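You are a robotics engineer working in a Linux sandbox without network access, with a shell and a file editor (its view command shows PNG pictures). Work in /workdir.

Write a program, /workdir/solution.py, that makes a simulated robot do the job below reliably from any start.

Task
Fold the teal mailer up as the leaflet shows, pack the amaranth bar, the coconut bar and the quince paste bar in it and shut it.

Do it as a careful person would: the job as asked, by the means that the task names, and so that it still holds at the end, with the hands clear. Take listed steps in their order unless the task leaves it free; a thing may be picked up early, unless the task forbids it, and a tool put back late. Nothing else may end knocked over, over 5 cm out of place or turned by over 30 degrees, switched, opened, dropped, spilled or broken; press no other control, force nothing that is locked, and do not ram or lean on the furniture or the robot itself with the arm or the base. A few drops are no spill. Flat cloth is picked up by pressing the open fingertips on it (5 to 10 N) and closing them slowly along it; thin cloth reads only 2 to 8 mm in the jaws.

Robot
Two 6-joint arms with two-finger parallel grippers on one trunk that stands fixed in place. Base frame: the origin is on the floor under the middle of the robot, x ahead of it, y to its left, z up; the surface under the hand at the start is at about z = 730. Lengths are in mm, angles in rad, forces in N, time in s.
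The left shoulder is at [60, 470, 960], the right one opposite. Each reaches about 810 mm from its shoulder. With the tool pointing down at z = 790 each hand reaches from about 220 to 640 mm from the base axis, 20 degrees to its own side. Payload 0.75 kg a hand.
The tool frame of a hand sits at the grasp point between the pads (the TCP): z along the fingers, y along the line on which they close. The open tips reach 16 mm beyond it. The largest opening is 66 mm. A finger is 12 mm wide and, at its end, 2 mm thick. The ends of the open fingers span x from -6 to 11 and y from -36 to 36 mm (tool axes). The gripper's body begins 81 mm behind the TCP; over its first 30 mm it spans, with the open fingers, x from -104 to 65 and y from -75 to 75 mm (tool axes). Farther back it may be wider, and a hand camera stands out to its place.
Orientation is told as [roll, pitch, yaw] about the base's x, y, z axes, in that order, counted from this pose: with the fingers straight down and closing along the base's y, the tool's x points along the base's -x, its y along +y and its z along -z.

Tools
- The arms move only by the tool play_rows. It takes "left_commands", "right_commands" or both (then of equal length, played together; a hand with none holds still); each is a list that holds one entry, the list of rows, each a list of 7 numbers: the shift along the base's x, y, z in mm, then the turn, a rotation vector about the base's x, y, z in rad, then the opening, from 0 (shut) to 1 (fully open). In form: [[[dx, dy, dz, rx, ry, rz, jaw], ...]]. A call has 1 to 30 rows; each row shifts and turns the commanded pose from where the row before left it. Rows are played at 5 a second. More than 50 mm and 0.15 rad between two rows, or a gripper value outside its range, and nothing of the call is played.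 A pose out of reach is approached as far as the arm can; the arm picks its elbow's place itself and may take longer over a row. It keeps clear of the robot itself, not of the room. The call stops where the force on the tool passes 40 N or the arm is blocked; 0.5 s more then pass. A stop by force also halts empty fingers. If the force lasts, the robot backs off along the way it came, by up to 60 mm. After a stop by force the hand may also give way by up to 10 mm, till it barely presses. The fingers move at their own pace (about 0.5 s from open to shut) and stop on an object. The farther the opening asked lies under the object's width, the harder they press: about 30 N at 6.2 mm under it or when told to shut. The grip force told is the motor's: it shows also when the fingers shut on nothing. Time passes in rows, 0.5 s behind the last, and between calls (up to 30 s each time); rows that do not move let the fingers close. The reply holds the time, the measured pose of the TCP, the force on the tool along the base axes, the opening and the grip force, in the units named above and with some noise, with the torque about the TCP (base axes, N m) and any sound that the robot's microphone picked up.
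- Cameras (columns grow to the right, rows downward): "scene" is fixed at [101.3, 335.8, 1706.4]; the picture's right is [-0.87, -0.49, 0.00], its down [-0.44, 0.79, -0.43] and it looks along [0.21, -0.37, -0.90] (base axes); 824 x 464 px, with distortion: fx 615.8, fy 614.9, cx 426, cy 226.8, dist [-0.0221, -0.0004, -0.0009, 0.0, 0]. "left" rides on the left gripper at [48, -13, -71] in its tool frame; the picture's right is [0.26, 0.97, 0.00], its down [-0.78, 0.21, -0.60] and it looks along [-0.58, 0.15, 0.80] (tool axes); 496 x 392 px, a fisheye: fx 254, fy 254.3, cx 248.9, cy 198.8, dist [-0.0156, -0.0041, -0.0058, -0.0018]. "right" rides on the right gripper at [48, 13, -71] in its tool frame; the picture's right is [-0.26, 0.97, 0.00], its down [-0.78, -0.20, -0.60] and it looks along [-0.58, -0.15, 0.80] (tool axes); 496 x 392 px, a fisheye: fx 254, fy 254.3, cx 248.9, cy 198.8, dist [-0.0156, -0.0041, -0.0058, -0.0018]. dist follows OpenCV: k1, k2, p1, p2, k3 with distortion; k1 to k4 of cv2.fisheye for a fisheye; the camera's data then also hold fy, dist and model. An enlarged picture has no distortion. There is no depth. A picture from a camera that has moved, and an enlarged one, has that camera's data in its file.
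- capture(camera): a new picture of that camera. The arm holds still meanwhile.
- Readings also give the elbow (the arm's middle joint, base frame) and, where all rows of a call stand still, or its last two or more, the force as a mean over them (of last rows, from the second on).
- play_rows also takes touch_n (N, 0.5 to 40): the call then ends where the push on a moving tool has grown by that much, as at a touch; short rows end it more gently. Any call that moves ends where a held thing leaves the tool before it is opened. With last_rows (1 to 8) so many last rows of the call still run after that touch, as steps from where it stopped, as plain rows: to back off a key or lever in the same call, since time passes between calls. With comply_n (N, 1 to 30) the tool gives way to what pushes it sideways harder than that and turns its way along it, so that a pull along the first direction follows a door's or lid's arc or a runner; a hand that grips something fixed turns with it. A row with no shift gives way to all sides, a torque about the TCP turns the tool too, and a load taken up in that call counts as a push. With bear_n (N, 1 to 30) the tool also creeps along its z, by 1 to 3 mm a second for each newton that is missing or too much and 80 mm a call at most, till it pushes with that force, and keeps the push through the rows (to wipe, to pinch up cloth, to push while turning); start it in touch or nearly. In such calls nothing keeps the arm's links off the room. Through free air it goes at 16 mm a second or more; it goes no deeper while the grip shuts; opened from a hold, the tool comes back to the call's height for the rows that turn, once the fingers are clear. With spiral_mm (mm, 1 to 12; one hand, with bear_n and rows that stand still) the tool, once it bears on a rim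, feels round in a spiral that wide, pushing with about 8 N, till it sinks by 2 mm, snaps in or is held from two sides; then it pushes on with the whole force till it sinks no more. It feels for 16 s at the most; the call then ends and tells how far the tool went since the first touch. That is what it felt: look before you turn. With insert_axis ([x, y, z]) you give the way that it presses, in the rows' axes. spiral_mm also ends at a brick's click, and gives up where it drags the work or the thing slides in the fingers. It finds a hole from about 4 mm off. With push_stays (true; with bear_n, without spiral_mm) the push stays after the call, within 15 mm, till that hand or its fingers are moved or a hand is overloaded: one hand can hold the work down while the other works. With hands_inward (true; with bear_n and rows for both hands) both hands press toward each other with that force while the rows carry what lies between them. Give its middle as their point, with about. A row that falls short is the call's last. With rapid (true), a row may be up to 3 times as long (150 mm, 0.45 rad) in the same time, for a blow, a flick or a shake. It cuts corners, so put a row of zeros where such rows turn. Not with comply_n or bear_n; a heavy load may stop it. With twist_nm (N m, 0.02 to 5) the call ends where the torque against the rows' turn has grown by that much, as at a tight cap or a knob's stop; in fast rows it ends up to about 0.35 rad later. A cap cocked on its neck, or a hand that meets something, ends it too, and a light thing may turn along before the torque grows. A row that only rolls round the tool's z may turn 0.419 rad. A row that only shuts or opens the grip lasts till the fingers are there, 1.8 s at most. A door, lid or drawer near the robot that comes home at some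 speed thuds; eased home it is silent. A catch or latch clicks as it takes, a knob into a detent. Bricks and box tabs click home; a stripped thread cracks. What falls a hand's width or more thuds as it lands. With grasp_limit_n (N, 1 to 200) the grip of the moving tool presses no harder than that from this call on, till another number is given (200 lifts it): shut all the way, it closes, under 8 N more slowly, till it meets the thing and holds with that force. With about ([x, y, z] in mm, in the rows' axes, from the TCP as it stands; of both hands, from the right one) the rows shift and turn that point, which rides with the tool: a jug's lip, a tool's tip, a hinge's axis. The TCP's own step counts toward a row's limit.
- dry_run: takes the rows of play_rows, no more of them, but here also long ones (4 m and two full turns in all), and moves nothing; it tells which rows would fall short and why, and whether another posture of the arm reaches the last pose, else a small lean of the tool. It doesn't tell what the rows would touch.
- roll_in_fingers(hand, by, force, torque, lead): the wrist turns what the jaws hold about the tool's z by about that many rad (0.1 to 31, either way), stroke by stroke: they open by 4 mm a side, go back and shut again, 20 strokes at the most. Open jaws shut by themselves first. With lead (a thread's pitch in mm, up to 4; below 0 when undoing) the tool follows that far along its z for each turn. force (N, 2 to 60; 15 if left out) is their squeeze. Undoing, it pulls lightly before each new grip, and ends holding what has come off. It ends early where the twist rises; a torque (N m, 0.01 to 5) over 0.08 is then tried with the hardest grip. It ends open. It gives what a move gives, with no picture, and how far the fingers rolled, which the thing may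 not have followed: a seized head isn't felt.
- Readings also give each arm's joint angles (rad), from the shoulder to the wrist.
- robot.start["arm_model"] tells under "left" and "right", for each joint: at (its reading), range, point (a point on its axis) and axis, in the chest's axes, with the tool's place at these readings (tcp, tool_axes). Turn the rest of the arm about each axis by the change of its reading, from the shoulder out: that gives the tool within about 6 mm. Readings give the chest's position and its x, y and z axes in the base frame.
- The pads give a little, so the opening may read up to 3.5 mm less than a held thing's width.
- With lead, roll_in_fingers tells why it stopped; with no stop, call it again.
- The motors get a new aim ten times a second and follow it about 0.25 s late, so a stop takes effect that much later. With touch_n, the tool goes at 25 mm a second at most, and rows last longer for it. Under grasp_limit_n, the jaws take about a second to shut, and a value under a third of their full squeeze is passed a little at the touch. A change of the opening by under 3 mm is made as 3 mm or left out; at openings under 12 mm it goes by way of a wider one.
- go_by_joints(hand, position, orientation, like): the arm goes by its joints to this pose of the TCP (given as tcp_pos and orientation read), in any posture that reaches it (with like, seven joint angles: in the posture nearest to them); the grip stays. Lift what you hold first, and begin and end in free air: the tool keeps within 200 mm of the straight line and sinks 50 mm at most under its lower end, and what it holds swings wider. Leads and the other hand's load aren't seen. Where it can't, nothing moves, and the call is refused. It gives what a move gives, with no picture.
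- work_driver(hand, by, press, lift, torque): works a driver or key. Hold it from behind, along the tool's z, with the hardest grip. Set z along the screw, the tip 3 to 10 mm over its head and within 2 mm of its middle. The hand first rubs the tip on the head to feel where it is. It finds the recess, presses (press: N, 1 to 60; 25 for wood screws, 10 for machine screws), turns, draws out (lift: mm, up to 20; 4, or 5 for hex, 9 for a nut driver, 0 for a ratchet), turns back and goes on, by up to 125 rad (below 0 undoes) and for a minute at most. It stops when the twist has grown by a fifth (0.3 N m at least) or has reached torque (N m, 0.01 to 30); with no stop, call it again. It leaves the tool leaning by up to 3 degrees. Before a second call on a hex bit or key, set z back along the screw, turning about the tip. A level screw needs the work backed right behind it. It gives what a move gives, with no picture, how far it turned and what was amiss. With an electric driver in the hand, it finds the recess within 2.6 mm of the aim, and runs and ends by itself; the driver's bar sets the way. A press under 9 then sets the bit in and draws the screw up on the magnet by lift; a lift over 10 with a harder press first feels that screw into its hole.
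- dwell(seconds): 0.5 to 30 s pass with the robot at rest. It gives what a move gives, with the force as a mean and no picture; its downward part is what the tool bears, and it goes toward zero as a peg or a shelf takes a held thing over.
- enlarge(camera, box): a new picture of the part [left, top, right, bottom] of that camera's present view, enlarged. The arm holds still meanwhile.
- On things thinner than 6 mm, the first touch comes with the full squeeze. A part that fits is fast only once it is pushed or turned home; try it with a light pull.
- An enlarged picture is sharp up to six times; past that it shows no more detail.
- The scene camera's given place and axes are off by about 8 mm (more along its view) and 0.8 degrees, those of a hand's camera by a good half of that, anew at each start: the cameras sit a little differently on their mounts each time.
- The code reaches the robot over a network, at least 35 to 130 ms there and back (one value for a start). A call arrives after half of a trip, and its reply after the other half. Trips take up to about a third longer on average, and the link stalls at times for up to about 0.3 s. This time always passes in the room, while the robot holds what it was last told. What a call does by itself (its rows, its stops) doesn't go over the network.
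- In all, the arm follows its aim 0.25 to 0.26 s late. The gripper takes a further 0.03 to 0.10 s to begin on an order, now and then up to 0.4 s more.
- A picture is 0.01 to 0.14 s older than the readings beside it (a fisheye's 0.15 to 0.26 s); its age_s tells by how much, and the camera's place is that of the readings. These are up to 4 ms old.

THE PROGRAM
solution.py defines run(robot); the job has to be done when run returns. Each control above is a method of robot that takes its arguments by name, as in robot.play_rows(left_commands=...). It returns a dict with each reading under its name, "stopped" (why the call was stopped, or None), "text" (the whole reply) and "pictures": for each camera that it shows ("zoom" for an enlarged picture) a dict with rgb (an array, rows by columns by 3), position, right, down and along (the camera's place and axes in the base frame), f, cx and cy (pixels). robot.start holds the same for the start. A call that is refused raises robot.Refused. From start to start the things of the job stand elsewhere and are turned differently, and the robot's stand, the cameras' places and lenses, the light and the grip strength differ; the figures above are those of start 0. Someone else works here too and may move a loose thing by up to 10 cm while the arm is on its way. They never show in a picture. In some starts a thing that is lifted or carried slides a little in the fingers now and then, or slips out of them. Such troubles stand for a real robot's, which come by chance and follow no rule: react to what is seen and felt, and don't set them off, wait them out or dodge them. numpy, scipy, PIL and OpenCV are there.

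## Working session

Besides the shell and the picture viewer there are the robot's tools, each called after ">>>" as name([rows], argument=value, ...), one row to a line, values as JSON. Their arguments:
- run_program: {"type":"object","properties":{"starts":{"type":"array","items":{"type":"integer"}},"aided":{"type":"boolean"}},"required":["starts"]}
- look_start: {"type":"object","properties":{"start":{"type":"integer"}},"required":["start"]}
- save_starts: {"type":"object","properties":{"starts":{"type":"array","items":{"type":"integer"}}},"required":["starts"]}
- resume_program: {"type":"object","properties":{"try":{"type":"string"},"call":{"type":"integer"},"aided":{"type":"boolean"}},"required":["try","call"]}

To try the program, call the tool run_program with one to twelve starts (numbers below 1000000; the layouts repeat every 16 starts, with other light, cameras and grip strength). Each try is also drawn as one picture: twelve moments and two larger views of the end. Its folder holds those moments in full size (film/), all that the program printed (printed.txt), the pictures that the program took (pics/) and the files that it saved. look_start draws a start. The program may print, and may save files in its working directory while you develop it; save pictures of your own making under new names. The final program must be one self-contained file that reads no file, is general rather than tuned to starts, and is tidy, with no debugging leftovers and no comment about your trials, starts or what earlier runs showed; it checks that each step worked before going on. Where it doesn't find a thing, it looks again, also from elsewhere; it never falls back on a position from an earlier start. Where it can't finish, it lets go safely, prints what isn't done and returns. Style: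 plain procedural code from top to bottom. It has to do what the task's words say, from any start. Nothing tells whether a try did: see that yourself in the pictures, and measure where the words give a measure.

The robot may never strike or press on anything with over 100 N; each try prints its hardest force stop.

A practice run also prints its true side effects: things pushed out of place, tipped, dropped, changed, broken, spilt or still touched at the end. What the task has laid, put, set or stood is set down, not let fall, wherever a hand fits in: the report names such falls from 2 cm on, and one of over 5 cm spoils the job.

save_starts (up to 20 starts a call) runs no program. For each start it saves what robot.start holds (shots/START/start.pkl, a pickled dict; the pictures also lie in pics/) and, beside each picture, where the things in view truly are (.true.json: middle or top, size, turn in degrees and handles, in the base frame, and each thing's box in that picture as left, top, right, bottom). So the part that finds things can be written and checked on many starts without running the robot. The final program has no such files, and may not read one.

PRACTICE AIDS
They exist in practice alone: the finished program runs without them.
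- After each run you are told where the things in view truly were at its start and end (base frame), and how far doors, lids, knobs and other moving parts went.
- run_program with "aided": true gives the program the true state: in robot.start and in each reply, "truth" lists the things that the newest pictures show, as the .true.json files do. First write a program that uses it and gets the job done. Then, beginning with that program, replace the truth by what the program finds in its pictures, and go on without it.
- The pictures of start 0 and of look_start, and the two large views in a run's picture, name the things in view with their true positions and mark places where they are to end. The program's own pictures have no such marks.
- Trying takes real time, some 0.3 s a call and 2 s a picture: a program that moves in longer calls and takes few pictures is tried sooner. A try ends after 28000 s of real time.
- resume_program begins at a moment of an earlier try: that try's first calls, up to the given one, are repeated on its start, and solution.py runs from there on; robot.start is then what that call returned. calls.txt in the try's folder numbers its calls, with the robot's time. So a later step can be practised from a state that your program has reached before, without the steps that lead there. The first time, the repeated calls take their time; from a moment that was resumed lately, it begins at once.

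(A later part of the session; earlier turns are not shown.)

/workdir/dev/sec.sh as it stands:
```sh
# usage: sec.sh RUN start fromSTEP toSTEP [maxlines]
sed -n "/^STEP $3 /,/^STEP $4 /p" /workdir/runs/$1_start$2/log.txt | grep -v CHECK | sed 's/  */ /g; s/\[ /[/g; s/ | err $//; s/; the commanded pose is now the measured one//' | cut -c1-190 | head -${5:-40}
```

```bash
cd /workdir; cat src/h_lid.py src/i_bars.py src/k_main.py
```

```text
# ---------------------------------------------------------------- the lid

def fold_wing(hand):
    """Push a wing round with the shut fingers, which turn along with it."""
    hold_front(OTHER[hand], LID_PLACE)
    name = hand + ' wing'

    def pose(angle, give=0, gap=0):
        toward = np.interp(angle, [20, 130], [30, -16])
        turn = tool(hand, 64, toward, 88 + toward)
        return touching(name, own(hand, 110, 148), {name: angle, 'lid': box.angles['lid'] + give}, turn, gap), turn

    for _ in range(3):
        tip, turn = pose(0, 0, 10)
        travel(hand, at(*own(hand, 220, 40, 150)), turn, 0)
        travel(hand, tip - 40 * turn[:, 2], turn)
        measure(hand, 'lid', -18, 18, 3)
        place_tip(hand, *pose(0, 0, 10), tries=1)
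        stops = ((0, 0), (20, 8), (45, 10), (70, 7), (90, 3), (115, -2), (140, -6), (158, -8))
        play({hand: [row for stop in stops for row in rows_to(hand, *pose(*stop), step=9)]})
        shot(hand, 'bent')  #D
        wait(15)
        move(hand, *[pose(angle, -4, 3)[0] for angle in (135, 110, 85)], step=12)
        draw_back(hand, 70)
        box.angles[name] = 95
        if measure(hand, name, 0, 100, 5) > 85:
            return stand_by(hand)
    raise Amiss(f'the {name} does not stay folded')


def open_lid():
    """Bend the lid back by a wing's edge, so that a hand fits into the box."""
    hold_front(RIGHT, LID_PLACE)
    turn = tool(LEFT, 64, 0, 88)

    def against(lid, gap=0):
        return on_panel('left wing', own(LEFT, 131 + gap, 168), {'lid': lid}) + 20 * turn[:, 2]

    travel(LEFT, against(box.angles['lid'], 12) - 90 * turn[:, 2], turn, 0)
    first = measure(LEFT, 'lid', -50, 20, 3)
    place_tip(LEFT, against(first, 12), tries=1)
    move(LEFT, *map(against, np.linspace(first, -88, 9)), step=9)
    shot(LEFT, 'bent')  #D
    wait(5)
    move(LEFT, *[against(lid, 5) for lid in np.linspace(-88, -30, 4)], step=12)
    draw_back(LEFT, 90)
    box.angles['lid'] = -45
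    if measure(LEFT, 'lid', -70, 20, 3) > -36:
        raise Amiss('the lid does not stay open')
    stand_by(LEFT)
    hold_front(RIGHT, PACK_PLACE)
    let_go_front()
    stand_aside(RIGHT)


def tip_lid():
    """Push the wide open lid forward till it stays leaning over the box."""
    turn, first = tool(RIGHT, 64, 15, -75), box.angles['lid'] - 10

    def against(lid, gap=0):
        return touching('lid', (40, 185, 0), {'lid': lid}, turn, gap)

    travel(RIGHT, against(first, 8) - 110 * turn[:, 2], turn, 0)
    look(RIGHT)
    place_tip(RIGHT, against(first, 8), tries=1)
    move(RIGHT, *map(against, np.linspace(first, 74, 9)), step=10)
    shot(RIGHT, 'tipped')  #D
    move(RIGHT, *[against(lid, 4) for lid in (52, 30)], step=12)
    draw_back(RIGHT, 80)
    box.angles['lid'] = 29
    if measure(RIGHT, 'lid', -10, 45, 3) < 14:
        raise Amiss('the lid does not stay forward')


def astride_lid(lid, tuck, wider=0):
    """The pose with one finger's end on the lid and the other's on the tuck flap."""
    angles = {'lid': lid, 'tuck': tuck}
    back, front = (on_panel(name, (10, y, -HALF_CARD), angles) for name, y in (('lid', 176), ('tuck', 235)))
    span = (back - front) @ box.turn
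    width, slope = np.linalg.norm(span) + wider, np.degrees(np.arctan2(span[2], span[1]))
    turn = tool(RIGHT, np.interp(lid, [30, 70], [28, 6]), 0, 0, (slope, -90))
    return back + turn[:, 1] * width / 2, turn, min(width / OPENING, 1)


def on_lid(lid):
    """The pose with one finger's end on the lid and the other well outside the front wall."""
    turn = tool(RIGHT, 6, 0, 0, (9, -90))
    return on_panel('lid', (10, 176, -HALF_CARD), {'lid': lid}) + turn[:, 1] * 29, turn, 58 / OPENING


def closing_poses():
    """From just over the lid as it stands: bend the tuck flap in, lead it behind the front wall, press the lid down."""
    lid, tuck = box.angles['lid'], box.angles['tuck']
    if lid > 64:
        return [on_lid(angle) for angle in (lid - 6, 82, 90)]
    stops = [*np.linspace((lid, tuck), (46, 119), 4)[1:], (55, 119), (63, 119), (70, 116)]
    return [astride_lid(lid, tuck, 8), *[astride_lid(*stop) for stop in stops], *map(on_lid, (75, 83, 90))]


def shut_lid():
    """Lead the lid down between the open fingers and keep it down till its crease has eased."""
    if not lies_at(PACK_PLACE, 16, 6):
        hold_front(RIGHT, PACK_PLACE)
        let_go_front()
    press_wall(LEFT, 15)
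    if box.angles['lid'] < 14:
        tip_lid()
    tip, turn, jaw = closing_poses()[0]
    travel(RIGHT, at(130, 10, 200), turn, jaw)
    travel(RIGHT, tip - 15 * turn[:, 2] + 38 * UP, turn)
    measure(RIGHT, 'lid', 0, 90, 3)
    (first, *poses), ahead = closing_poses(), np.zeros(3)
    place_tip(RIGHT, *first, tries=1)
    box.angles.update(lid=42, tuck=76)          # as they spring back, should the lid not go down
    for tip, turn, jaw in poses:
        move(RIGHT, tip + ahead, turn=turn, jaw=jaw, step=5)
        lag = tip - tip_pose(RIGHT)[0]
        shot(RIGHT, f'lid, lag {np.round(lag @ box.turn)}', ['lid', 'tuck'])  #D
        if lag[2] < -7:
            raise Amiss('something is in the way of the lid')
        ahead = np.clip(ahead + .6 * lag, -5, 5)
    move(RIGHT, push=-8 * UP)
    shot(RIGHT, 'down')  #D
    wait(30)
    move(RIGHT, push=np.zeros(3))
    lift(RIGHT, 28, 6)
    draw_back(RIGHT, 70)
    look(RIGHT, [{'lid': lid, 'tuck': 90 if lid > 64 else 76} for lid in range(30, 94, 3)])
    if box.angles['lid'] < 84:
        raise Amiss('the lid does not stay shut')
    move(LEFT, push=np.zeros(3))
    draw_back(LEFT, 90)
    stand_aside()


# ---------------------------------------------------------------- finding the bars

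BAR_HEIGHT = 16.
# From where the left camera looks over the table: x, y, the hand's lean and the side to which it leans.
OUTLOOKS = [(440, 130, 0, 90), (440, 220, 0, 90), (520, 150, 25, 130), (320, 170, 0, 130), (450, 30, 22, 120), (300, 40, 0, 150)]
BARS = {'amaranth bar': SimpleNamespace(size=np.array([90., 36]), grip=8, hues=(.55, 9), end_hue=.9),
        'coconut bar': SimpleNamespace(size=np.array([90., 32]), grip=8, hues=(-9, -.15), end_hue=-.45),
        'quince paste bar': SimpleNamespace(size=np.array([80., 36]), grip=4.5, hues=(-.2, 9), end_hue=.35)}


def level_of(name):
    """How many bars lie under this one."""
    return 1 + level_of(world.set_on[name]) if name in world.set_on else 0


def rectangle(pose, size):
    return pose[:2] + np.array([(-.5, -.5), (.5, -.5), (.5, .5), (-.5, .5)]) * size @ about_z(pose[2])[:2, :2].T


def cells_under(polygons):
    cells = np.zeros(GRID.shape[:2], np.uint8)
    for polygon in polygons:
        cv2.fillPoly(cells, [np.round((polygon - GRID[0, 0])[:, ::-1] / GRID_STEP).astype(np.int32)], 1)
    return cells > 0


def bar_cells(name, pose, margin):
    return cells_under([rectangle(pose, BARS[name].size + margin)])


def footprint(size, yaw):
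    """A rectangle's share of each cell, on a small grid round its middle."""
    cells = (np.stack(np.indices((41, 41)), -1) - 20) * GRID_STEP @ about_z(yaw)[:2, :2]
    return np.clip((np.divide(size, 2) - np.abs(cells)) / GRID_STEP + .5, 0, 1).prod(2).astype(np.float32)


def frame(outer, inner, yaw):
    """Weights that take the mean over a rectangle without its middle."""
    weights = footprint(outer, yaw) - footprint(inner, yaw)
    return weights / weights.sum()


def summed(image, pattern):
    return cv2.filter2D(image.astype(np.float32), -1, pattern, borderType=cv2.BORDER_CONSTANT)


def fit_bar(picture, camera, colour, size, start):
    """Refine a bar's x, y, yaw and height over the table; gives them and the share of its outline that fits."""
    rim = np.array([(u, v, 0, 0, np.sign(v), 0) for v in (-.5, .5) for u in np.linspace(-.42, .42, 10)]
                   + [(u, v, 0, np.sign(u), 0, 0) for u in (-.5, .5) for v in np.linspace(-.35, .35, 6)]) * [*size, 1, 1, 1, 1]

    def outline(x):
        points, out = rim[:, :3] @ about_z(x[2]).T + [x[0], x[1], table_height() + x[3]], rim[:, 3:] @ about_z(x[2]).T
        points[:, 2] += BAR_HEIGHT * (((camera[0] - points) * out).sum(1) < 0)
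        pixels = project(picture, points, camera)
        tangent = project(picture, points + np.cross(UP, out), camera) - pixels
        return pixels, np.column_stack([-tangent[:, 1], tangent[:, 0]]) / np.linalg.norm(tangent, axis=1)[:, None]

    def misses(x):
        return ((outline(x)[0] - targets) * outward).sum(1)[found] / scale

    distance = np.linalg.norm([*start[:2], table_height() + start[3]] - camera[0])
    scale, pose = picture['f'] / distance, start
    for reach in (10, 5, 2.5):
        pixels, outward = outline(pose)
        ways = find_edges(colour, pixels, outward, np.full(len(rim), max(reach * scale, 2.5)))
        targets = pixels + outward * np.nan_to_num(ways)[:, None]
        found = ~np.isnan(ways) & (sample(picture['free'], (targets + 2 * outward)[None])[0] > distance)
        pose = least_squares(lambda x: np.r_[misses(x), (x - start) / [20, 20, .2, 3]], pose,
                             loss='cauchy', x_scale=[1, 1, .02, 2]).x
    return pose, (np.abs(misses(pose)) < .8 + 1 / scale).sum() / len(rim)


def laid_out(image, picture, camera, height):
    return from_above(np.where(picture['free'] < 9999, np.nan, image).astype(np.float32), picture, camera, height)


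def bare_table(picture, camera):
    """Per cell: 1 where the picture shows the bare table or the mailer, 0 where something else, nan where nothing."""
    channels = np.array(picture['channels'])
    bright = np.log(channels.mean(0) + 30)
    even = cv2.morphologyEx(bright, cv2.MORPH_GRADIENT, np.ones((3, 3))) < .13
    grey = np.ptp(channels, axis=0) < .14 * (channels.max(0) + 25)
    return laid_out((even & grey) | (picture['teal'][1] > .2), picture, camera, table_height())


def hue_of(picture):
    _, green, blue = picture['channels']
    return (green - blue) / picture['warm'][0].clip(1)


def bar_colour(picture, name):
    """Per pixel: the amount and the share of warm colour, where it has one of this bar's hues."""
    hue, (low, high) = hue_of(picture), BARS[name].hues
    return [image * ((hue > low) & (hue < high)) for image in picture['warm']]


def bar_in(picture, camera, name, expected):
    """A bar's x, y, yaw and height in a picture, and a mark for them: about 1.3 for a clear view, 0 if it is not seen.

    It is sought on the `expected` number of bars, on one and on none."""
    bar, colour = BARS[name], bar_colour(picture, name)
    cluttered = np.nan_to_num(1 - bare_table(picture, camera), nan=.4)
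    yaws, found = np.radians(np.arange(0, 180, 10)), [(None, 0)]
    for level in {expected, 1, 0}:
        amount, share, yellow = (np.nan_to_num(laid_out(image, picture, camera, table_height() + (level + .7) * BAR_HEIGHT))
                                 for image in (*colour, hue_of(picture) * colour[0]))
        scores = [summed(share.clip(0, .4), frame((86, 35), (62, 19), yaw) - frame((112, 57), (96, 43), yaw))
                  - .2 * summed(cluttered, frame((135, 85), (115, 65), yaw)) for yaw in yaws]
        best = np.max(scores, 0) * (np.linalg.norm(GRID - camera[0][:2], axis=2) < 380)
        for cell in map(tuple, np.argwhere((best > .08) & (best == cv2.dilate(best, np.ones((13, 13), np.uint8))))):
            yaw = yaws[np.argmax([score[cell] for score in scores])]
            ends, label = frame((80, 22), (56, 22), yaw), frame((36, 12), (0, 0), yaw)
            end_hue = summed(yellow, ends)[cell] / max(summed(amount, ends)[cell], 1)
            if (bar is min(BARS.values(), key=lambda bar: abs(bar.end_hue - end_hue))
                    and summed(share, label)[cell] < .8 * summed(share, ends)[cell]):
                pose, fitting = fit_bar(picture, camera, colour, bar.size, np.array([*GRID[cell], yaw, level * BAR_HEIGHT]))
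                if abs(pose[3] - level * BAR_HEIGHT) < 20:
                    found.append((pose, fitting + best[cell] - .1 * (level != expected)))
    pose, mark = max(found, key=lambda pair: pair[1])
    return pose, mark * (mark > .8)


# ---------------------------------------------------------------- the job

STEPS = [('find the mailer', survey),
         ('make room on the table', clear_work_zone),
         ('crease the tuck flap', crease_tuck),
         ('lift the lid off the table', lift_back),
         ('raise the front', raise_front),
         ('raise the back', raise_back),
         ('fold the right back ear', fold_ear, RIGHT, 'back'),
         ('fold the right front ear', fold_ear, RIGHT, 'front'),
         ('fold the left back ear', fold_ear, LEFT, 'back'),
         ('fold the left front ear', fold_ear, LEFT, 'front'),
         ('set the back upright', straighten_back, LEFT),
         ('raise the left side', raise_side, LEFT),
         ('roll the left side over', roll_side, LEFT),
         ('lean the lid clear of the right side', lean_lid),
         ('raise the right side', raise_side, RIGHT),
         ('roll the right side over', roll_side, RIGHT),
         ('fold the right wing', fold_wing, RIGHT),
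         ('fold the left wing', fold_wing, LEFT),
         ('open the lid wide', open_lid),
         ('pack the first bar', pack_bar, 0),
         ('pack the second bar', pack_bar, 1),
         ('pack the third bar', pack_bar, 2),
         ('shut the lid', shut_lid)]


def clear_hands():
    """Let go of everything, a bar where it was taken, and bring both hands out of the way."""
    for hand in SIDE:
        resync(hand)
    if world.carried and holds_bar():
        tip, turn = world.taken_at
        move(LEFT, np.array([*tip_pose(LEFT)[0][:2], table_height() + CARRY_HEIGHT]))
        move(LEFT, np.array([*tip[:2], table_height() + CARRY_HEIGHT]), turn=turn, step=16)
        set_down(tip)
    elif world.carried:
        let_go_bar()
    for hand in sorted(SIDE, key=lambda hand: hand == world.holder):
        if 1 < world.reply[hand + '_width'] < 36:
            set_jaw(hand, (world.reply[hand + '_width'] + 22) / OPENING)
        if tip_pose(hand)[0][2] < table_height() + 150:
            draw_back(hand, 100)
        if np.linalg.norm(in_box(tip_pose(hand)[0])[:2]) < 200 and box.angles.get('back', 0) > 45:
            stand_by(hand)
    world.holder = None
    stand_aside()


def attempt(goal, step, *details):
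    """Do a step; if something is amiss, clear the hands, find the mailer anew and try again."""
    for again in range(5):
        try:
            if again:
                clear_hands()
                find_again(130, 30, doubts())
            step(*details)
            return True
        except (Amiss, world.robot.Refused) as trouble:
            print(f'{goal}: {trouble}')
            amiss(goal, trouble)  #D
    return False


def run(robot):
    begin(robot)
    for done, step in enumerate(STEPS):
        if not attempt(*step):
            attempt('let go', clear_hands)
            print('Not done:', '; '.join(goal for goal, *_ in STEPS[done:]))
            return
```

```bash
cd /workdir; cat src/j_pack.py; cat dev/harness.py dev/g1.py dev/g3.py
```

```text
def seek_bars(names):
    """Look over the table till these bars are seen; gives the pose and mark of each that is, and the maps of bare table."""
    found, maps = {}, []
    for x, y, lean, side in OUTLOOKS:
        travel(LEFT, np.array([x, y, 990. - lean]), leaning(lean, side, side), 1)
        picture, camera = hand_view(LEFT)
        maps.append(bare_table(picture, camera))
        for name in names:
            pose, mark = bar_in(picture, camera, name, level_of(name))
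            if mark > found.get(name, (0, 0))[1]:
                found[name] = pose[:3], mark
        if len(maps) > 1 and all(found.get(name, (0, 0))[1] > 1 for name in names):
            break
    return found, maps


def find_bars():
    """The poses of the bars that lie open on the table, and the cells of bare table."""
    names = [name for name in BARS if name not in [*world.packed, *world.set_on.values()]]
    found, maps = seek_bars(names)
    if not found:
        world.set_on.clear()
        raise Amiss(f'the {" and the ".join(names)} can not be seen')
    bars = {}
    for name in sorted(found, key=lambda name: -found[name][1]):        # of two that overlap, the clearer is on top
        if not any((bar_cells(name, found[name][0], -12) & bar_cells(other, bars[other], -12)).any() for other in bars):
            bars[name] = found[name][0]
    world.bar_points = np.array([(*point, table_height() + (level_of(name) + 1) * BAR_HEIGHT)
                                 for name, pose in bars.items() for point in GRID[bar_cells(name, pose, 0)][::5]])
    return bars, table_top(maps)


def table_top(maps):
    """The largest bare patch in these maps, with what lies on it."""
    bare = np.nansum(maps, 0) > .6 * np.isfinite(maps).sum(0)
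    bare = cv2.morphologyEx(bare.astype(np.uint8), cv2.MORPH_OPEN, np.ones((7, 7), np.uint8))
    labels = cv2.connectedComponents(cv2.morphologyEx(bare, cv2.MORPH_CLOSE, np.ones((3, 3), np.uint8)))[1]
    return labels == np.bincount(labels[labels > 0], minlength=1).argmax()


# ---------------------------------------------------------------- moving the bars

OPEN_BOX = {'front': 86, 'back': 90, 'lid': -42, 'tuck': 85, 'left wing': 95, 'right wing': 95,
            **latched(LEFT), **latched(RIGHT), **{name: 90 for name in PANELS if 'ear' in name}}
OPEN_BOX_POINTS = edge_points(OPEN_BOX)[0][::5] @ about_z(FACING).T + [*PACK_PLACE[:2], TABLE]
LEVEL_LEANS = (22, 32, 40)                      # how far the hand may lean to set a bar on the floor, on one bar, on two
PLATFORM_POINTS = np.array([(x, y, 833) for x in (130, 168) for y in range(-300, 401, 25)], float)
# Ways to take a bar, the plainest first: the hand's lean along it, its lean beside it, and how far it is askew.
GRIPS = sorted(product(range(0, 41, 8), range(-10, 11, 5), (0, 12, -12, 24, -24)), key=lambda grip: np.abs(grip) @ (1, 3, 2.5))
CARRY_HEIGHT = 79.                              # of the fingertips, for a bar to pass over the box's wall
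GRIP_HEIGHT = 2.5                               # of the fingertips' lowest corner over a bar's underside


def work_zone():
    """The cells that the blank will cover on its way, and the fingers beside its left edge."""
    stations = [(*box.centre[:2], FACING - off_place(TUCK_PLACE)[1]), TUCK_PLACE, FRONT_PLACE, EAR_PLACE]
    poses = np.vstack([np.linspace(start, end, 16) for start, end in zip(stations, stations[1:])])
    return cells_under([pose[:2] + panel.outline @ about_z(pose[2])[:2, :2].T for pose in poses for panel in PANELS.values()]
                       + [rectangle(SIDE_PLACES[LEFT] + (-35, 222, 0), (40, 40))])


def bar_turn(pose, lean, side_lean=0):
    """The hand across a bar, leant along it and beside it towards the shoulder."""
    home = np.degrees(np.arctan2(*(shoulder(LEFT)[:2] - pose[:2])[::-1]))
    along, across = (home + (np.degrees(pose[2]) + turn - home + 90) % 180 - 90 for turn in (0, 90))
    return tilt(side_lean, across) @ leaning(lean, along, along)


def grip_point(place, turn, level):
    """Where the fingertips are when they hold a bar whose middle is over this place."""
    foot = np.array([*place[:2], table_height() + level * BAR_HEIGHT + GRIP_HEIGHT])
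    return foot + turn[:, 2] * [4, 4, 0] - toe(turn, .55) * UP


def can_take(pose, turn, obstacles, level=0):
    tip = grip_point(pose, turn, level)
    return (in_easy_reach(LEFT, tip, turn) and in_easy_reach(LEFT, tip - 90 * turn[:, 2], turn)
            and is_clear(HAND_BODY + OPEN_FINGERS, tip, turn, np.vstack([obstacles, PLATFORM_POINTS])))


def packing_lean(pose):
    """The least lean at which a bar can be taken beside the open box and set down in it."""
    return next((lean for lean in range(14, 41, 2) if can_take(pose, bar_turn(pose, lean), OPEN_BOX_POINTS)), 99)


def free_places(name, bars, table, zone, limit, nearest=False):
    """Goals outside the zone from which a bar can be packed with no more than this lean, the snuggest or nearest first."""
    size, places = BARS[name].size, []
    staying = [other for other in bars if other != name or name in world.set_on]
    barred = (zone | ~(table | bar_cells(name, bars[name], 24)) | (GRID[..., 0] < PLATFORM)
              | cells_under([rectangle(bars[other], BARS[other].size + (8, 30)) for other in staying]))
    for yaw in np.radians(np.arange(0, 180, 15)):
        free = summed(barred, footprint(size + 26, yaw)) < 1
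        worth = (-np.linalg.norm(GRID - bars[name][:2], axis=2) if nearest
                 else summed(barred, footprint(size + 50, yaw)))
        places += [(worth[cell], *GRID[cell], yaw) for cell in zip(*np.nonzero(free))
                   if np.linalg.norm(GRID[cell] - shoulder(LEFT)[:2]) < 670]
    for _, *pose in sorted(places, reverse=True)[:1500]:
        if packing_lean(np.array(pose)) <= limit:
            yield np.array(pose), None


def carrying_turns(name, pose, goal, level):
    """The least leant turns with which the hand can take a bar and set it down at the goal, or None.

    A bar that is taken askew lines up with the fingers about half way."""
    obstacles = edge_points(box.angles)[0][::5] @ box.turn.T + box.centre
    for lean, side_lean, skew in GRIPS:
        askew = pose + (0, 0, np.radians(skew))
        turn = bar_turn(askew, lean, side_lean)
        if can_take(pose, turn, obstacles, level_of(name)):
            turned = about_z(heading(bar_turn(goal, 0)) - heading(bar_turn(askew, 0)) + np.radians(skew) / 2) @ turn
            if can_take(goal, turned, obstacles, level):
                return turn, turned
    return None


def sight_bar(name, pose, turn):
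    """Look at a bar from where the hand will come down on it; gives its exact pose and how many bars high it lies."""
    level = level_of(name)
    travel(LEFT, grip_point(pose, turn, level) - 90 * turn[:, 2], turn, 1)
    arms[LEFT].offset = np.zeros(3)
    seen, mark = bar_in(*hand_view(LEFT), name, level)
    saw_bar(name, seen, mark)  #D
    if not mark or np.linalg.norm(seen[:2] - pose[:2]) > 25 or abs(np.sin(seen[2] - pose[2])) > .3:
        raise Amiss(f'the {name} is no longer where it was seen')
    if abs(seen[3] - level * BAR_HEIGHT) > .55 * BAR_HEIGHT:
        level = max(round(seen[3] / BAR_HEIGHT), 0)
        world.set_on.pop(name, None)
    arms[LEFT].offset = np.clip(level * BAR_HEIGHT - seen[3], -5, 5) * UP
    return np.array([*seen[:2], pose[2] + np.arctan(np.tan(seen[2] - pose[2]))]), level


def room_beside(name, bars):
    """How much room the other bars leave for a finger on either side of this one's middle."""
    cells = cells_under([rectangle(bars[other], BARS[other].size) for other in bars
                         if other != name and level_of(other) >= level_of(name)])
    along, across = np.abs((GRID[cells] - bars[name][:2]) @ about_z(bars[name][2])[:2, :2]).T
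    return across[along < 24].min(initial=99) - BARS[name].size[1] / 2


def reach_round_bar(name, pose, level, tip, turn, gap):
    """Bring the open fingers down on both sides of a bar, if a last look shows it still there."""
    size = BARS[name].size
    place_tip(LEFT, tip - 30 * turn[:, 2], turn, (size[1] + 2 * gap) / OPENING, tries=1)
    picture, camera = hand_view(LEFT)
    fitting = fit_bar(picture, camera, bar_colour(picture, name), size, np.append(pose, level * BAR_HEIGHT))[1]
    note(stamp(), '  close look', name[:3], round(fitting, 2), 'gap', round(gap))  #D
    if fitting < .47:
        raise Amiss(f'the {name} has been moved')
    place_tip(LEFT, tip + 4 * UP, tries=1)
    note(stamp(), '  beside', np.round(tip_pose(LEFT)[0] - tip))  #D
    if tip_pose(LEFT)[0][2] > tip[2] + 11:
        raise Amiss(f'the fingers do not get down beside the {name}')
    set_jaw(LEFT, (size[1] + 2 * min(gap, 6)) / OPENING)        # leant sideways, a wide open finger would stand on the table
    place_tip(LEFT, tip)


def take_bar(name, bars, turn):
    """Grip a bar by its long sides; gives how many bar heights higher than usual that is.

    On a stack the fingers keep well above the bar under it, but go lower each time that they miss."""
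    seen, level = sight_bar(name, bars[name], turn)
    turn, higher = about_z(seen[2] - bars[name][2]) @ turn, max(.28 - .4 * world.misses, -1) if level else 0
    tip = grip_point(seen, turn, level + higher)
    reach_round_bar(name, seen, level, tip, turn, np.clip(room_beside(name, bars) - 8, 5, 13))
    world.carried, world.last_taken, world.taken_at = name, name, (tip, turn)
    set_jaw(LEFT, 0, grasp_limit_n=BARS[name].grip)
    bar_shot(name, 'gripped')  #D
    world.misses = 0 if holds_bar() else world.misses + 1
    check_load()
    world.set_on.pop(name, None)
    return max(higher, 0)


def holds_bar():
    return world.reply['left_gripper_force'] > 1.2 and world.reply['left_width'] > BARS[world.carried].size[1] - 10


def check_load():
    if not holds_bar():
        raise Amiss(f'the {world.carried} is not in the fingers')


def let_go_bar():
    set_jaw(LEFT, (BARS[world.carried].size[1] + 8) / OPENING)
    world.carried = None


def set_down(tip):
    """Lower the carried bar till it stands, open the fingers a little and leave."""
    place_tip(LEFT, tip + 7 * UP, tries=1, step=10)
    check_load()
    touch_down(LEFT, tip + UP, .5)
    bar_shot(world.carried, 'down')  #D
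    name = world.carried  #D
    let_go_bar()
    draw_back(LEFT, 90, 12)
    bar_shot(name, 'left')  #D


def move_bar(name, bars, goals):
    """Carry a bar to the first goal that can be reached: a pose, and the bar that lies there or None."""
    for goal, under in goals:
        level = level_of(under) + 1 if under else 0
        turns = carrying_turns(name, bars[name], goal, level)
        if turns:
            break
    else:
        raise Amiss(f'there is no handy place for the {name}')
    if under:
        goal, below = sight_bar(under, goal, turns[1])
        level = below + 1
    higher = take_bar(name, bars, turns[0])
    tip, height = grip_point(goal, turns[1], level + higher), 16 + BAR_HEIGHT * (1 + max(map(level_of, BARS)))
    lift(LEFT, height, 12)
    move(LEFT, tip + (height - level * BAR_HEIGHT) * UP, turn=turns[1], step=16)
    set_down(tip)
    if under:
        world.set_on[name] = under


def stands_out(name, under):
    """Whether a bar's ends can be told by their colour from a bar under it."""
    return not BARS[name].hues[0] < BARS[under].end_hue < BARS[name].hues[1]


def clear_work_zone():
    """Set the bars that are in the blank's way aside: on the table where there is room, else on another bar."""
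    zone = work_zone()
    for _ in range(2 * len(BARS)):
        bars, table = find_bars()
        in_way = [name for name in bars if (zone & bar_cells(name, bars[name], 10)).any()]
        if not in_way:
            return stand_aside(LEFT)
        name = max(in_way, key=lambda name: (room_beside(name, bars) >= 12, bars[name][0]))
        move_bar(name, bars, chain(free_places(name, bars, table, zone, LEVEL_LEANS[0]),
                                   [(bars[other], other) for other in bars if other not in in_way and stands_out(name, other)],
                                   free_places(name, bars, table, zone, LEVEL_LEANS[-1])))
    raise Amiss('bars are still in the way')


def take_next_bar(limit):
    """Take the bar that lies handiest; if it needs more lean than this, first bring it nearer.

    Gives the hand's lean and how much higher than usual it grips."""
    for _ in range(3):
        bars, table = find_bars()
        name = min(bars, key=lambda name: (room_beside(name, bars) < 12, packing_lean(bars[name])))
        lean = packing_lean(bars[name])
        if lean <= limit:
            return lean, take_bar(name, bars, bar_turn(bars[name], lean))
        zone = cells_under([rectangle(np.append(box.centre[:2], 0), (420, 260))])
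        move_bar(name, bars, free_places(name, bars, table, zone, 18, nearest=True))
    raise Amiss('no bar lies handy')


def is_in_box(pose):
    return (np.abs(in_box(np.append(pose[:2], 0))[:2]) < (50, 40)).all()


def look_into_box():
    """Measure the open box from over it; if the bar last taken is seen to lie on top in it, it counts as packed."""
    travel(LEFT, at(-30, -22, 105), tool(LEFT, 18, 0, 0), 1)
    picture = look(LEFT)

    def mark_in_box(name, level):
        pose, mark = bar_in(picture, hand_camera(LEFT), name, level)
        saw_bar(name, pose, mark)  #D
        return mark if mark and is_in_box(pose) else 0

    name, level = world.last_taken, len(world.packed)
    if name and name not in world.packed and mark_in_box(name, level) > (level and mark_in_box(world.packed[-1], level - 1)):
        world.packed.append(name)


def pack_bar(level):
    """Set one more bar in the middle of the box, on the `level` bars that are there."""
    beside_box = at(-150, -22, 120), tool(LEFT, 18, 0, 0), 1
    travel(LEFT, *beside_box)
    look_into_box()
    offset = arms[LEFT].offset
    travel(LEFT, *beside_box)
    if len(world.packed) > level:
        return
    lean, higher = take_next_bar(LEVEL_LEANS[level])
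    name, turn, arms[LEFT].offset = world.carried, tool(LEFT, lean, 0, 0), offset
    lift(LEFT, table_height() + CARRY_HEIGHT - tip_pose(LEFT)[0][2], 14)
    move(LEFT, at(-150, -22, CARRY_HEIGHT), at(-20, -18, CARRY_HEIGHT), turn=turn, step=16)
    tip = grip_point(at(0, -2, 0), turn, level + higher) + 2 * HALF_CARD * UP
    place_tip(LEFT, tip - (box.centre[2] + 66 - tip[2]) * turn[:, 2] / -turn[2, 2] * [.4, .4, 1], tries=1)
    set_down(tip)
    look_into_box()
    travel(LEFT, *beside_box)
    if name not in world.packed:
        note('NOT SEEN IN BOX')  #D
        if any(mark > 1 and not is_in_box(pose) for pose, mark in seek_bars([name])[0].values()):
            raise Amiss(f'the {name} is not in the box')
        world.packed.append(name)

# ---- dev harness
import builtins, pickle, traceback, copy
np.set_printoptions(precision=1, suppress=True, linewidth=220)
_log = open('log.txt', 'w'); TRUTH = {}; REC = []; LEADLOG = []
def note(*a): builtins.print(*a, file=_log, flush=True)
SHORT = {'back wall': 'back', 'front wall': 'front', 'lid': 'lid', 'tuck flap': 'tuck'}
for _h in SIDE:
    for _c, _d in (('outer wall', 'outer'), ('wall top', 'top'), ('inner wall', 'inner'), ('front ear', 'front ear'), ('back ear', 'back ear'), ('lid wing', 'wing')): SHORT[_h + ' ' + _c] = _h + ' ' + _d
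def true_angles(): return {SHORT[k[12:]]: t['now'] for k, t in TRUTH.items() if 'now' in t and k[12:] in SHORT}
class Spy:
    def __init__(s, r, n=0):
        s.r, s.n, s.start, s.Refused = r, n, r.start, r.Refused; s.keep(r.start)
    def keep(s, r):
        for t in r.get('truth') or []: TRUTH[t['name']] = t
    def __getattr__(s, k):
        def f(**kw):
            s.n += 1; r = getattr(s.r, k)(**kw); s.keep(r)
            if k in ('capture', 'enlarge'):
                cam = kw['camera']
                try: pose = world.scene_camera if cam == 'scene' else hand_camera(cam)
                except Exception: pose = None
                REC.append(dict(n=s.n, kind=k, cam=cam, pose=pose, box=copy.deepcopy(vars(box)), truth=copy.deepcopy(TRUTH), fresh=[t['name'] for t in r.get('truth') or []], tips={h: tip_pose(h) for h in SIDE}, jaws={h: arms[h].jaw for h in SIDE}))
            else:
                for l in r['text'].split('\n'):
                    if not l.startswith(('left', 'right', 'chest', 'clock', 'stops so')) and l.strip(): note('  TEXT', s.n, l[:200])
            return r
        return f
def short(a): return ' '.join(f"{''.join(w[0] for w in k.split()[:-1]).upper()}{k.split()[-1]}={v:.0f}" for k, v in a.items() if abs(v) > 1.5)
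def brief(a): return ' '.join(f"{''.join(w[0] for w in k.split()[:-1]).upper()}{k.split()[-1]}={v:.0f}" for k, v in a.items())
def where():
    m = TRUTH.get('teal mailer'); return f"({m['centre'][0]:.0f},{m['centre'][1]:.0f},{m['yaw']:.0f},t{m['tilt']})" if m else ''
def changed(keys=()):
    a, told = true_angles(), vars(world).setdefault('told', {}); c = {k: v for k, v in a.items() if abs(v - told.get(k, 0)) > 1.5 or k in keys}; told.update(c); return brief(c)
def stamp(): return f'[{world.robot.n} t={world.reply["clock"]:.0f}]'
def tell(tag=''): note(stamp(), tag, f'est ({box.centre[0]:.0f},{box.centre[1]:.0f},{np.degrees(heading(box.turn)):.0f})', where(), changed())
def looked(hand, fitting, share, moved, angles):
    a = true_angles(); note(stamp(), ' look', hand[0], fitting, round(share, 2), np.round(moved).astype(int), where(), changed(), '| err', brief({k: angles.get(k, 0) - v for k, v in a.items() if abs(angles.get(k, 0) - v) > 5}))
SHOTS = True
def shot(hand, tag, keys=()):
    if SHOTS: time.sleep(.2); world.robot.capture(camera=hand)
    note(stamp(), ' ', tag, changed(keys), where(), 'tip', np.round(in_box(tip_pose(hand)[0])).astype(int), 'miss', np.round((tip_pose(hand)[0] - tip_pose(hand, arms[hand].joints)[0]) @ box.turn).astype(int), 'F', np.round(np.array(world.reply[hand + '_ft_force']) @ box.turn).astype(int), 'w', world.reply[hand + '_width'])
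def bar_true(name):
    t = TRUTH.get(name); return f"true {[round(v) for v in t['centre']]} {t['yaw']:.0f} t{t['tilt']}" if t else ''
def saw_bar(name, seen, mark): note(stamp(), ' saw', name[:3], *([np.round(seen[[0, 1, 3]]), round(np.degrees(seen[2]))] if mark else []), round(mark, 2), bar_true(name))
def bar_shot(name, tag):
    if SHOTS: time.sleep(.2); world.robot.capture(camera=LEFT)
    note(stamp(), ' ', name[:3], tag, bar_true(name), 'tip', np.round(tip_pose(LEFT)[0]), 'w', world.reply['left_width'], 'g', world.reply['left_gripper_force'], where(), changed())
class Halt(Exception): pass
MAXAMISS = 99
def amiss(goal, trouble):
    note(stamp(), 'AMISS', goal, '|', str(trouble)[:150], '| at', [f.name for f in traceback.extract_tb(trouble.__traceback__)][1:4]); world.amisses = vars(world).get('amisses', 0) + 1
    if world.amisses > MAXAMISS: raise Halt()
def checkpoint(name):
    w = {k: v for k, v in vars(world).items() if k not in ('robot', 'reply', 'amisses')}
    pickle.dump(dict(world=w, box=vars(box), arms={h: vars(a) for h, a in arms.items()}, n=world.robot.n, truth=TRUTH), open(name + '.pkl', 'wb')); note('CHECKPOINT', name, 'after call', world.robot.n, 'clock', world.reply['clock'])
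def resume(robot, path):
    d = pickle.load(open('/workdir/runs/' + path + '.pkl', 'rb')); TRUTH.update(d['truth'])
    vars(world).update(d['world']); vars(box).update(d['box'])
    for h in arms: vars(arms[h]).update(d['arms'][h])
    world.robot, world.reply = robot, robot.start; robot.n = d['n']
def steps(first=0, last=99):
    for i, step in list(enumerate(STEPS))[first:last + 1]:
        note('STEP', i, step[0])
        if not attempt(*step): return note('FAILED', i)
        checkpoint(f's{i + 1}')
    note('END', stamp(), where(), short(true_angles()))
def run(robot):
    try: body(Spy(robot))
    except Halt: note('HALTED')
    except Exception: note(traceback.format_exc())
    finally: pickle.dump(REC, open('rec.pkl', 'wb'))
import os
START = int(os.getcwd().split('start')[-1].split('_')[0])
def cheat():
    m = TRUTH['teal mailer']; box.centre = np.array([*m['centre'][:2], box.centre[2]]); box.turn = about_z(np.radians(m['yaw'])); box.angles = {k: v for k, v in true_angles().items() if abs(v) > 1.5}
MAXAMISS = 5
def body(robot):
    begin(robot)
    steps()
MAXAMISS = 5
if START in (88, 99, 100):
    if START != 100: PINCHES = PINCHES[:3]
    def lead_over(hand):
        tip, turn, jaw = leading(hand, 35, 25, 12)
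        travel(hand, tip + box.turn @ own(hand, 22, 0, 60), turn, jaw)
        place_tip(hand, tip, tries=1)
        play({hand: [row for pose in ((50, 30), (70, 35), (86, 42)) for row in rows_to(hand, *leading(hand, *pose), step=9)]})
        shot(hand, 'landed')
        for angle, radius, force in ((30, 36, 7), (68, 34, 7), (96, 26, 7)):
            cos, sin = np.cos(np.radians(angle)), np.sin(np.radians(angle))
            bear_down(hand, (83 - radius * sin, 59 + radius * cos, 42, 20), (-force * cos, -force * sin))
        bear_down(hand, (65, 45, 28, 14), (0, -8))
def body(robot):
    begin(robot)
    steps()
```

```bash
cd /workdir; sh dev/sec.sh 072 97 18 23 120 | cut -c1-230
```

```text
STEP 18 open the lid wide
[511 t=1012] look l 100 0.94 [1 2 -1] (379,38,-93,t1) lid=-3
[514 t=1020] bent back=86 lid=-80 Lwing=95 (378,38,-93,t0) tip [-48 103 113] miss [1 -3 1] F [-1 -7 2] w 0.0
[518 t=1030] look l 142 0.95 [-2 0 0] (378,38,-93,t1) back=89 lid=-47 Lwing=93
STEP 19 pack the first bar
[531 t=1066] look l 113 0.96 [5 -2 1] (379,-38,-90,t0) lid=-46
[531 t=1066] saw coc 0 true [646, 158, 754] 0 t0
[538 t=1078] saw qui [558. 106. -2.] 143 1.35 true [558, 105, 738] -37 t0
[540 t=1080] close look qui 1.0 gap 13
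[541 t=1082] beside [1. -1. 5.]
[546 t=1088] qui gripped true [560, 104, 738] -37 t0 tip [560. 105. 733.] w 29.4 g 5.4 (379,-38,-90,t0) 
[552 t=1099] qui down true [376, -39, 743] -90 t1 tip [377. -38. 736.] w 29.4 g 5.6 (379,-38,-90,t0) 
[555 t=1103] qui left true [376, -38, 741] -90 t0 tip [376. -16. 823.] w 44.6 g 0.1 (378,-37,-90,t0) 
[557 t=1104] look l 136 0.96 [-1 -2 1] (378,-37,-90,t0)
[557 t=1104] saw qui [379. -39. 2.] 90 1.32 true [376, -38, 741] -90 t0
STEP 20 pack the second bar
[561 t=1110] look l 132 0.96 [1 0 2] (378,-37,-90,t0)
[568 t=1120] saw coc [649. 159. 14.] 0 1.22 true [646, 158, 754] 0 t0
[570 t=1123] close look coc 1.0 gap 13
[571 t=1124] beside [-2. 3. 4.]
[576 t=1130] coc gripped true [647, 159, 754] -1 t0 tip [648. 160. 753.] w 31.4 g 7.8 (378,-37,-90,t0) 
[582 t=1142] coc down true [376, -37, 759] -90 t1 tip [376. -37. 757.] w 31.4 g 8.6 (378,-37,-90,t0) Lwing=89
[585 t=1146] coc left true [376, -35, 757] -89 t0 tip [373. 9. 832.] w 40.6 g 0.0 (379,-36,-90,t0) Lwing=75
[587 t=1147] look l 99 0.92 [1 0 2] (379,-36,-90,t0)
[587 t=1147] saw coc [378. -43. 13.] 91 1.33 true [376, -35, 757] -89 t0
[587 t=1147] saw qui 0 true [376, -36, 741] -89 t0
STEP 21 pack the third bar
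[591 t=1153] look l 109 0.99 [1 -1 2] (379,-36,-90,t0)
[598 t=1164] saw ama [646. 158. -0.] 0 1.21 true [647, 157, 738] -1 t0
[600 t=1166] close look ama 1.0 gap 13
[601 t=1168] beside [1. 2. 6.]
[606 t=1173] ama gripped true [647, 155, 738] -1 t0 tip [649. 157. 732.] w 34.3 g 6.5 (379,-36,-90,t0) 
[612 t=1185] ama down true [377, -36, 772] -90 t0 tip [378. -37. 770.] w 34.3 g 6.7 (379,-36,-90,t0) 
[615 t=1189] ama left true [377, -36, 773] -90 t0 tip [375. 6. 845.] w 44.6 g 0.1 (379,-36,-90,t0) 
[617 t=1191] look l 108 0.99 [-1 0 2] (379,-36,-90,t0)
[617 t=1191] saw ama [378. -37. 34.] 90 1.28 true [377, -36, 773] -90 t0
[617 t=1191] saw coc 0 true [376, -35, 757] -89 t0
STEP 22 shut the lid
[621 t=1199] look l 153 0.97 [0 2 0] (379,-36,-90,t0)
[625 t=1205] look r 87 0.88 [5 2 -3] (379,-36,-90,t1) Ltop=95 Linner=84 | err Ltop=-14 Linner=14
[628 t=1214] tipped lid=45 Lwing=88 (354,-30,-105,t0) tip [40 -11 89] miss [0 5 4] F [0 5 4] w 0.0
[631 t=1218] look r 32 0.16 [0 7 -1] (354,-30,-105,t0) back=91 lid=8 | err lid=5 tuck=-7 Ltop=-14 Linner=14 Lwing=-14
[631 t=1218] look r 31 0.26 [-16 30 -13] (354,-30,-105,t0) | err lid=16 Ltop=-14 Linner=14 Lwing=-14
[631 t=1218] look r 45 0.21 [-6 11 -1] (354,-30,-105,t0) | err Ltop=-14 Linner=14 Lwing=-14
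[631 t=1218] AMISS shut the lid | the right camera does not see the mailer as it should lie | at ['shut_lid', 'tip_lid', 'measure']
[642 t=1260] look r 52 0.79 [-1 -1 0] (354,-28,-105,t0) | err lid=12 Ltop=-14 Linner=14 Lwing=-13
[654 t=1277] look l 152 0.83 [0 2 0] (374,-43,-90,t0) | err Ltop=-14 Linner=14 Lwing=-9
[659 t=1287] look r 110 0.87 [3 2 1] (374,-42,-90,t0) | err Ltop=-14 Linner=14 Lwing=-9
[662 t=1294] tipped lid=72 (374,-42,-90,t0) tip [40 -18 85] miss [0 1 2] F [0 2 3] w 0.0
[665 t=1298] look r 193 0.97 [-1 0 1] (374,-42,-90,t0) lid=33 | err Ltop=-14 Linner=14 Lwing=-10
[668 t=1303] look r 112 0.93 [-2 0 1] (374,-42,-90,t0) | err Ltop=-14 Linner=14 Lwing=-10
[671 t=1309] lid, lag [1. 1. -0.] lid=41 tuck=86 (374,-42,-90,t0) tip [9 -11 118] miss [-1 -1 0] F [-5 6 0] w 44.6
[673 t=1311] lid, lag [1. 2. -2.] lid=46 tuck=98 (374,-42,-90,t0) tip [9 -15 112] miss [-2 -2 2] F [-5 4 1] w 38.9
[675 t=1313] lid, lag [2. 1. -1.] lid=50 tuck=114 (374,-42,-90,t0) tip [8 -15 105] miss [-3 -2 3] F [-6 1 0] w 33.7
[677 t=1315] lid, lag [1. 0. -2.] lid=57 tuck=114 (374,-42,-90,t0) tip [9 -20 95] miss [-4 -2 4] F [-5 0 1] w 33.7
[679 t=1318] lid, lag [0. -0. 2.] lid=67 Rwing=96 tuck=119 (374,-42,-90,t0) tip [10 -24 81] miss [-4 -2 1] F [-3 0 3] w 32.7
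[681 t=1320] lid, lag [-2. -0. 2.] lid=74 tuck=115 (374,-42,-90,t0) tip [12 -27 71] miss [-1 -1 0] F [-2 0 3] w 33.7
[683 t=1323] lid, lag [-1. -5. -1.] lid=74 tuck=102 (374,-42,-90,t0) tip [11 -36 73] miss [-1 4 2] F [3 -1 3] w 59.1
[685 t=1325] lid, lag [-0. -1. -0.] lid=84 tuck=96 (374,-42,-90,t0) tip [10 -42 63] miss [-1 3 2] F [0 2 4] w 59.1
[687 t=1326] lid, lag [-0. -1. -0.] lid=91 tuck=88 (374,-42,-90,t0) tip [10 -43 55] miss [-1 3 2] F [-1 2 4] w 59.1
[689 t=1327] down (374,-42,-90,t0) tip [11 -44 54] miss [-1 3 1] F [-4 6 12] w 58.4
[694 t=1362] look r 242 0.98 [0 -2 1] (374,-42,-90,t0) | err Ltop=-14 Linner=14 Lwing=-10
END [697 t=1371] (374,-42,-90,t0) front=89 Router=90 RFear=89 back=91 Rtop=81 RBear=90 Rinner=98 Louter=90 LFear=89 LBear=89 lid=91 Rwing=96 tuck=88 Ltop=95 Linner=84 Lwing=89
```

```bash
cd /workdir; for s in 86 88 90 91 105 99 96 97 103 106 110; do echo "== $s"; awk '/^STEP 18/,0' runs/072_start$s/log.txt 2>/dev/null | grep -o 'STEP [0-9]*\|Lwing=[0-9]*\|Rwing=[0-9]*\|ama down\|coc down\|qui down\|ama left\|coc left\|qui left' | tr '\n' ' '; echo; done; ls runs | tail -3; cat dev/dry.py
```

```text
== 86
STEP 18 Lwing=99 Lwing=96 STEP 19 ama down ama left STEP 20 qui down qui left STEP 21 coc down coc left STEP 22 Rwing=9 Rwing=9 Lwing=96 Rwing=96 
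== 88

== 90
STEP 18 Lwing=96 Lwing=94 STEP 19 coc down coc left STEP 20 ama down ama left ama down ama left STEP 21 qui down qui left qui down qui left STEP 22 Rwing=5 Rwing=5 Rwing=99 Lwing=94 
== 91
STEP 18 Lwing=97 Lwing=95 STEP 19 ama down ama left STEP 20 coc down coc left STEP 21 qui down qui left Lwing=87 STEP 22 Lwing=89 Rwing=96 Lwing=89 
== 105
STEP 18 Lwing=97 Lwing=95 STEP 19 ama down ama left STEP 20 coc down coc left coc down coc left STEP 21 qui down qui left qui down qui left STEP 22 Rwing=99 Lwing=94 
== 99
STEP 18 Lwing=97 Lwing=94 STEP 19 qui down qui left STEP 20 coc down coc left STEP 21 ama down ama left STEP 22 Lwing=94 Rwing=97 
== 96
STEP 18 Lwing=97 Lwing=95 STEP 19 qui down qui left STEP 20 ama down ama left STEP 21 coc down coc left STEP 22 Rwing=95 Lwing=95 
== 97
STEP 18 Lwing=95 Lwing=93 STEP 19 qui down qui left STEP 20 coc down Lwing=89 coc left Lwing=75 STEP 21 ama down ama left STEP 22 Lwing=88 Lwing= Lwing= Lwing= Lwing= Lwing= Lwing= Lwing= Lwing= Rwing=96 Lwing= Rwing=96 Lwing=89 
== 103
STEP 18 Lwing=98 Lwing=95 STEP 19 qui down qui left STEP 20 coc down coc left STEP 21 ama down ama left STEP 22 Rwing=95 Lwing=95 
== 106
STEP 18 Lwing=95 Lwing=93 STEP 19 coc down coc left STEP 20 ama down ama left STEP 21 qui down qui left qui down qui left STEP 22 Rwing=96 Lwing=93 
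== 110
STEP 18 Lwing=93 Lwing=90 STEP 19 coc down coc left STEP 20 ama down ama left STEP 21 qui down qui left STEP 22 Rwing=96 Lwing=90 
072_start96
072_start97
072_start99
# offline walk through solution.py: reach, joint ranges and clearances (panels as in box.angles)
import os,sys,io,re
_d='/tmp/dry_start'+os.environ.get('S','15'); os.makedirs(_d,exist_ok=True); os.chdir(_d)
exec(open('/workdir/solution.py').read())
_s=open('/workdir/dev/pl.py').read(); _g={'np':np,'SIDE':SIDE}
exec(_s[_s.index('def boxes'):_s.index('def _pp')],_g); exec(_s[_s.index('def hand_pts'):_s.index('def tcp')],_g)
_s=open('/workdir/dev/pl2.py').read(); _g.update(PANELS=PANELS,inside=inside,panel_frames=panel_frames); exec(_s[_s.index('def _pp():'):_s.index('def T(')],_g)
ROWS=[]; _row=row_to
def row_to(hand,joints,jaw,push):
    ROWS.append((hand,joints,jaw)); return _row(hand,joints,jaw,push)
def read_joints(h): return arms[h].joints
def read_pose(h): return forward(h,arms[h].joints)
def learn_leads(h): pass
def resync(h): pass
def play(rows,**o):
    P,L=_g['cloud'](box.angles); P=P@box.turn.T+box.centre
    for h in rows:
        R=[r for r in ROWS if r[0]==h]; b=f=(99,''); hh=fl=pl=99
        for _,q,jaw in R:
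            tip,T=tip_pose(h,q); p=tip-T@TIP; Q=(P-p)@T; d=_g['body_d'](h,Q)-1.5; i,j=np.unravel_index(d.argmin(),d.shape)
            b=min(b,(round(d.min()),_g['BN'][j]+'/'+_g['NAMES'][L[i]])); d=np.minimum(_g['fing_d'](Q,jaw*66,1),_g['fing_d'](Q,jaw*66,-1))-1.5
            f=min(f,(round(d.min()),_g['NAMES'][L[d.argmin()]])); H=_g['hand_pts'](h,jaw*66)@T.T+p; fl=min(fl,round(H[:-48,2].min()-730)); pl=min(pl,round(np.maximum(H[:,0]-182,H[:,2]-836).min()))
            o2=OTHER[h]; t2,T2=tip_pose(o2,arms[o2].joints); Q=(H-(t2-T2@TIP))@T2; w=arms[o2].jaw*66
            hh=min(hh,round(min(_g['body_d'](o2,Q).min(),_g['fing_d'](Q,w,1).min(),_g['fing_d'](Q,w,-1).min())))
        if not R: continue
        q=np.array([r[1] for r in R]); S=traceback.extract_stack(); who=f'L{S[1].lineno} '+'>'.join(fr.name for fr in S[2:-1] if fr.name not in('travel_both','<listcomp>'))
        OUT.setdefault((CUR,h,who),[]).append((b,f,hh,fl,pl,q[:,4].min(),q[:,1].max(),np.abs(q[:,[3,5]]).max()))
    ROWS.clear(); return True
def look(h,choices=()):
    if choices and "tuck" in choices[0] and "lid" in choices[0]: box.angles.update(lid=90,tuck=90)
def look_into_box(): travel(LEFT, at(-30, -22, 105), tool(LEFT, 18, 0, 0), 1)
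def bar_in(*a): return None,0
def seek_bars(n): return {},[]
def saw_bar(*a): pass
def hand_camera(h): pass
_prise=prise
def prise(hand,creases,*a):
    _prise(hand,creases,*a); box.angles[creases[-1]]=13
def wait(s): pass
def note(*a): pass
def sb(*a): pass
def bar_shot(*a): pass
def checkpoint(n): pass
def shot(h,tag,keys=None):
    if tag=='pinch': world.clicks+=1
    if tag=='plunge': box.angles.update({h+' outer':90,h+' top':90,h+' inner':70})
def set_jaw(h,j,**k):
    arms[h].jaw=j
    if h==LEFT and world.holder!=h and j==0: pass
    elif j==0: world.reply[h+'_width']=2.5
def slide_to(p,spots): box.centre=np.array([*p,731.5]); box.turn=about_z(FACING)
def survey(): pass
def holds_bar(): return True
def clear_work_zone(): pass
BARPOSE={'amaranth bar':np.array([480,130,1.5]),'coconut bar':np.array([440,200,0.]),'quince paste bar':np.array([610,130,2.4])}
def find_bars():
    travel(LEFT, np.array([440, 220, 990.]), leaning(0, 0, 90), 1); return {k:v for k,v in BARPOSE.items() if k not in world.packed},None
def sight_bar(name,pose,turn): travel(LEFT, grip_point(pose, turn, level_of(name)) - 90 * turn[:, 2], turn, 1); return pose,0
def hand_view(h): return None,None
def fit_bar(*a): return None,1
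def bar_colour(*a): pass
def stamp(): pass
def command_outright(h,q): arms[h].joints=arms[h].aim=q; arms[h].command=forward(h,q); anchor(h)
class Fake: start={'clock':0,'text':'','stopped':None,'left_width':9,'right_width':9,'left_gripper_force':4,'pictures':{'scene':dict(right=[1,0,0],down=[0,1,0],along=[0,0,1],position=[0,0,0])}}; Refused=Exception; capture=lambda *a,**k:0
P0={k:globals()[k] for k in ('TUCK_PLACE','FRONT_PLACE','LID_PLACE','PACK_PLACE')}
OUT={}; _print=builtins.print
def lies_at(p,near,sq): return np.linalg.norm(p[:2]+OFF[:2]-box.centre[:2])<1
def off_place(p): return np.append(p[:2]+OFF[:2]-box.centre[:2],0),p[2]+np.radians(OFF[2])-heading(box.turn)
def slide_to(p,spots): box.centre=np.array([*p[:2]+OFF[:2],731.5]); box.turn=about_z(p[2]+np.radians(OFF[2]))
for OFF in map(np.array,[(0,0,0)]+([] if '-1' in sys.argv else [(10,-8,4),(10,8,-4),(-10,8,4),(-10,-8,-4)])):
    begin(Fake())
    for i,(goal,step,*a) in list(enumerate(STEPS))[2:]:
        CUR=(i,goal); ROWS.clear()
        try: step(*a)
        except Amiss as e:
            _print('!!',i,goal,OFF,e,[f.name+':'+str(f.lineno) for f in traceback.extract_tb(e.__traceback__)][1:3]); break
only=[int(x) for x in sys.argv[1:] if x.isdigit()]
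for (cur,h,who),v in sorted(OUT.items(),key=lambda kv:kv[0][0]):
    b,f=min(x[0] for x in v),min(x[1] for x in v); hh,fl,pl,q5=(min(x[k] for x in v) for k in (2,3,4,5)); q2,q46=(max(x[k] for x in v) for k in (6,7))
    bad=b[0]<8 or hh<12 or pl<8 or fl<20 or q5<.25 or q46>2.75 or (f[0]<5 and any(w in who for w in('travel','lift','stand','draw')))
    if cur[0] in only or (bad and not only): _print(cur[0],h[0],who,'body',b,'fing',f,'hand',hh,'low',fl,'plat',pl,'q2 %.2f q5 %.2f q46 %.1f'%(q2,q5,q46))
```

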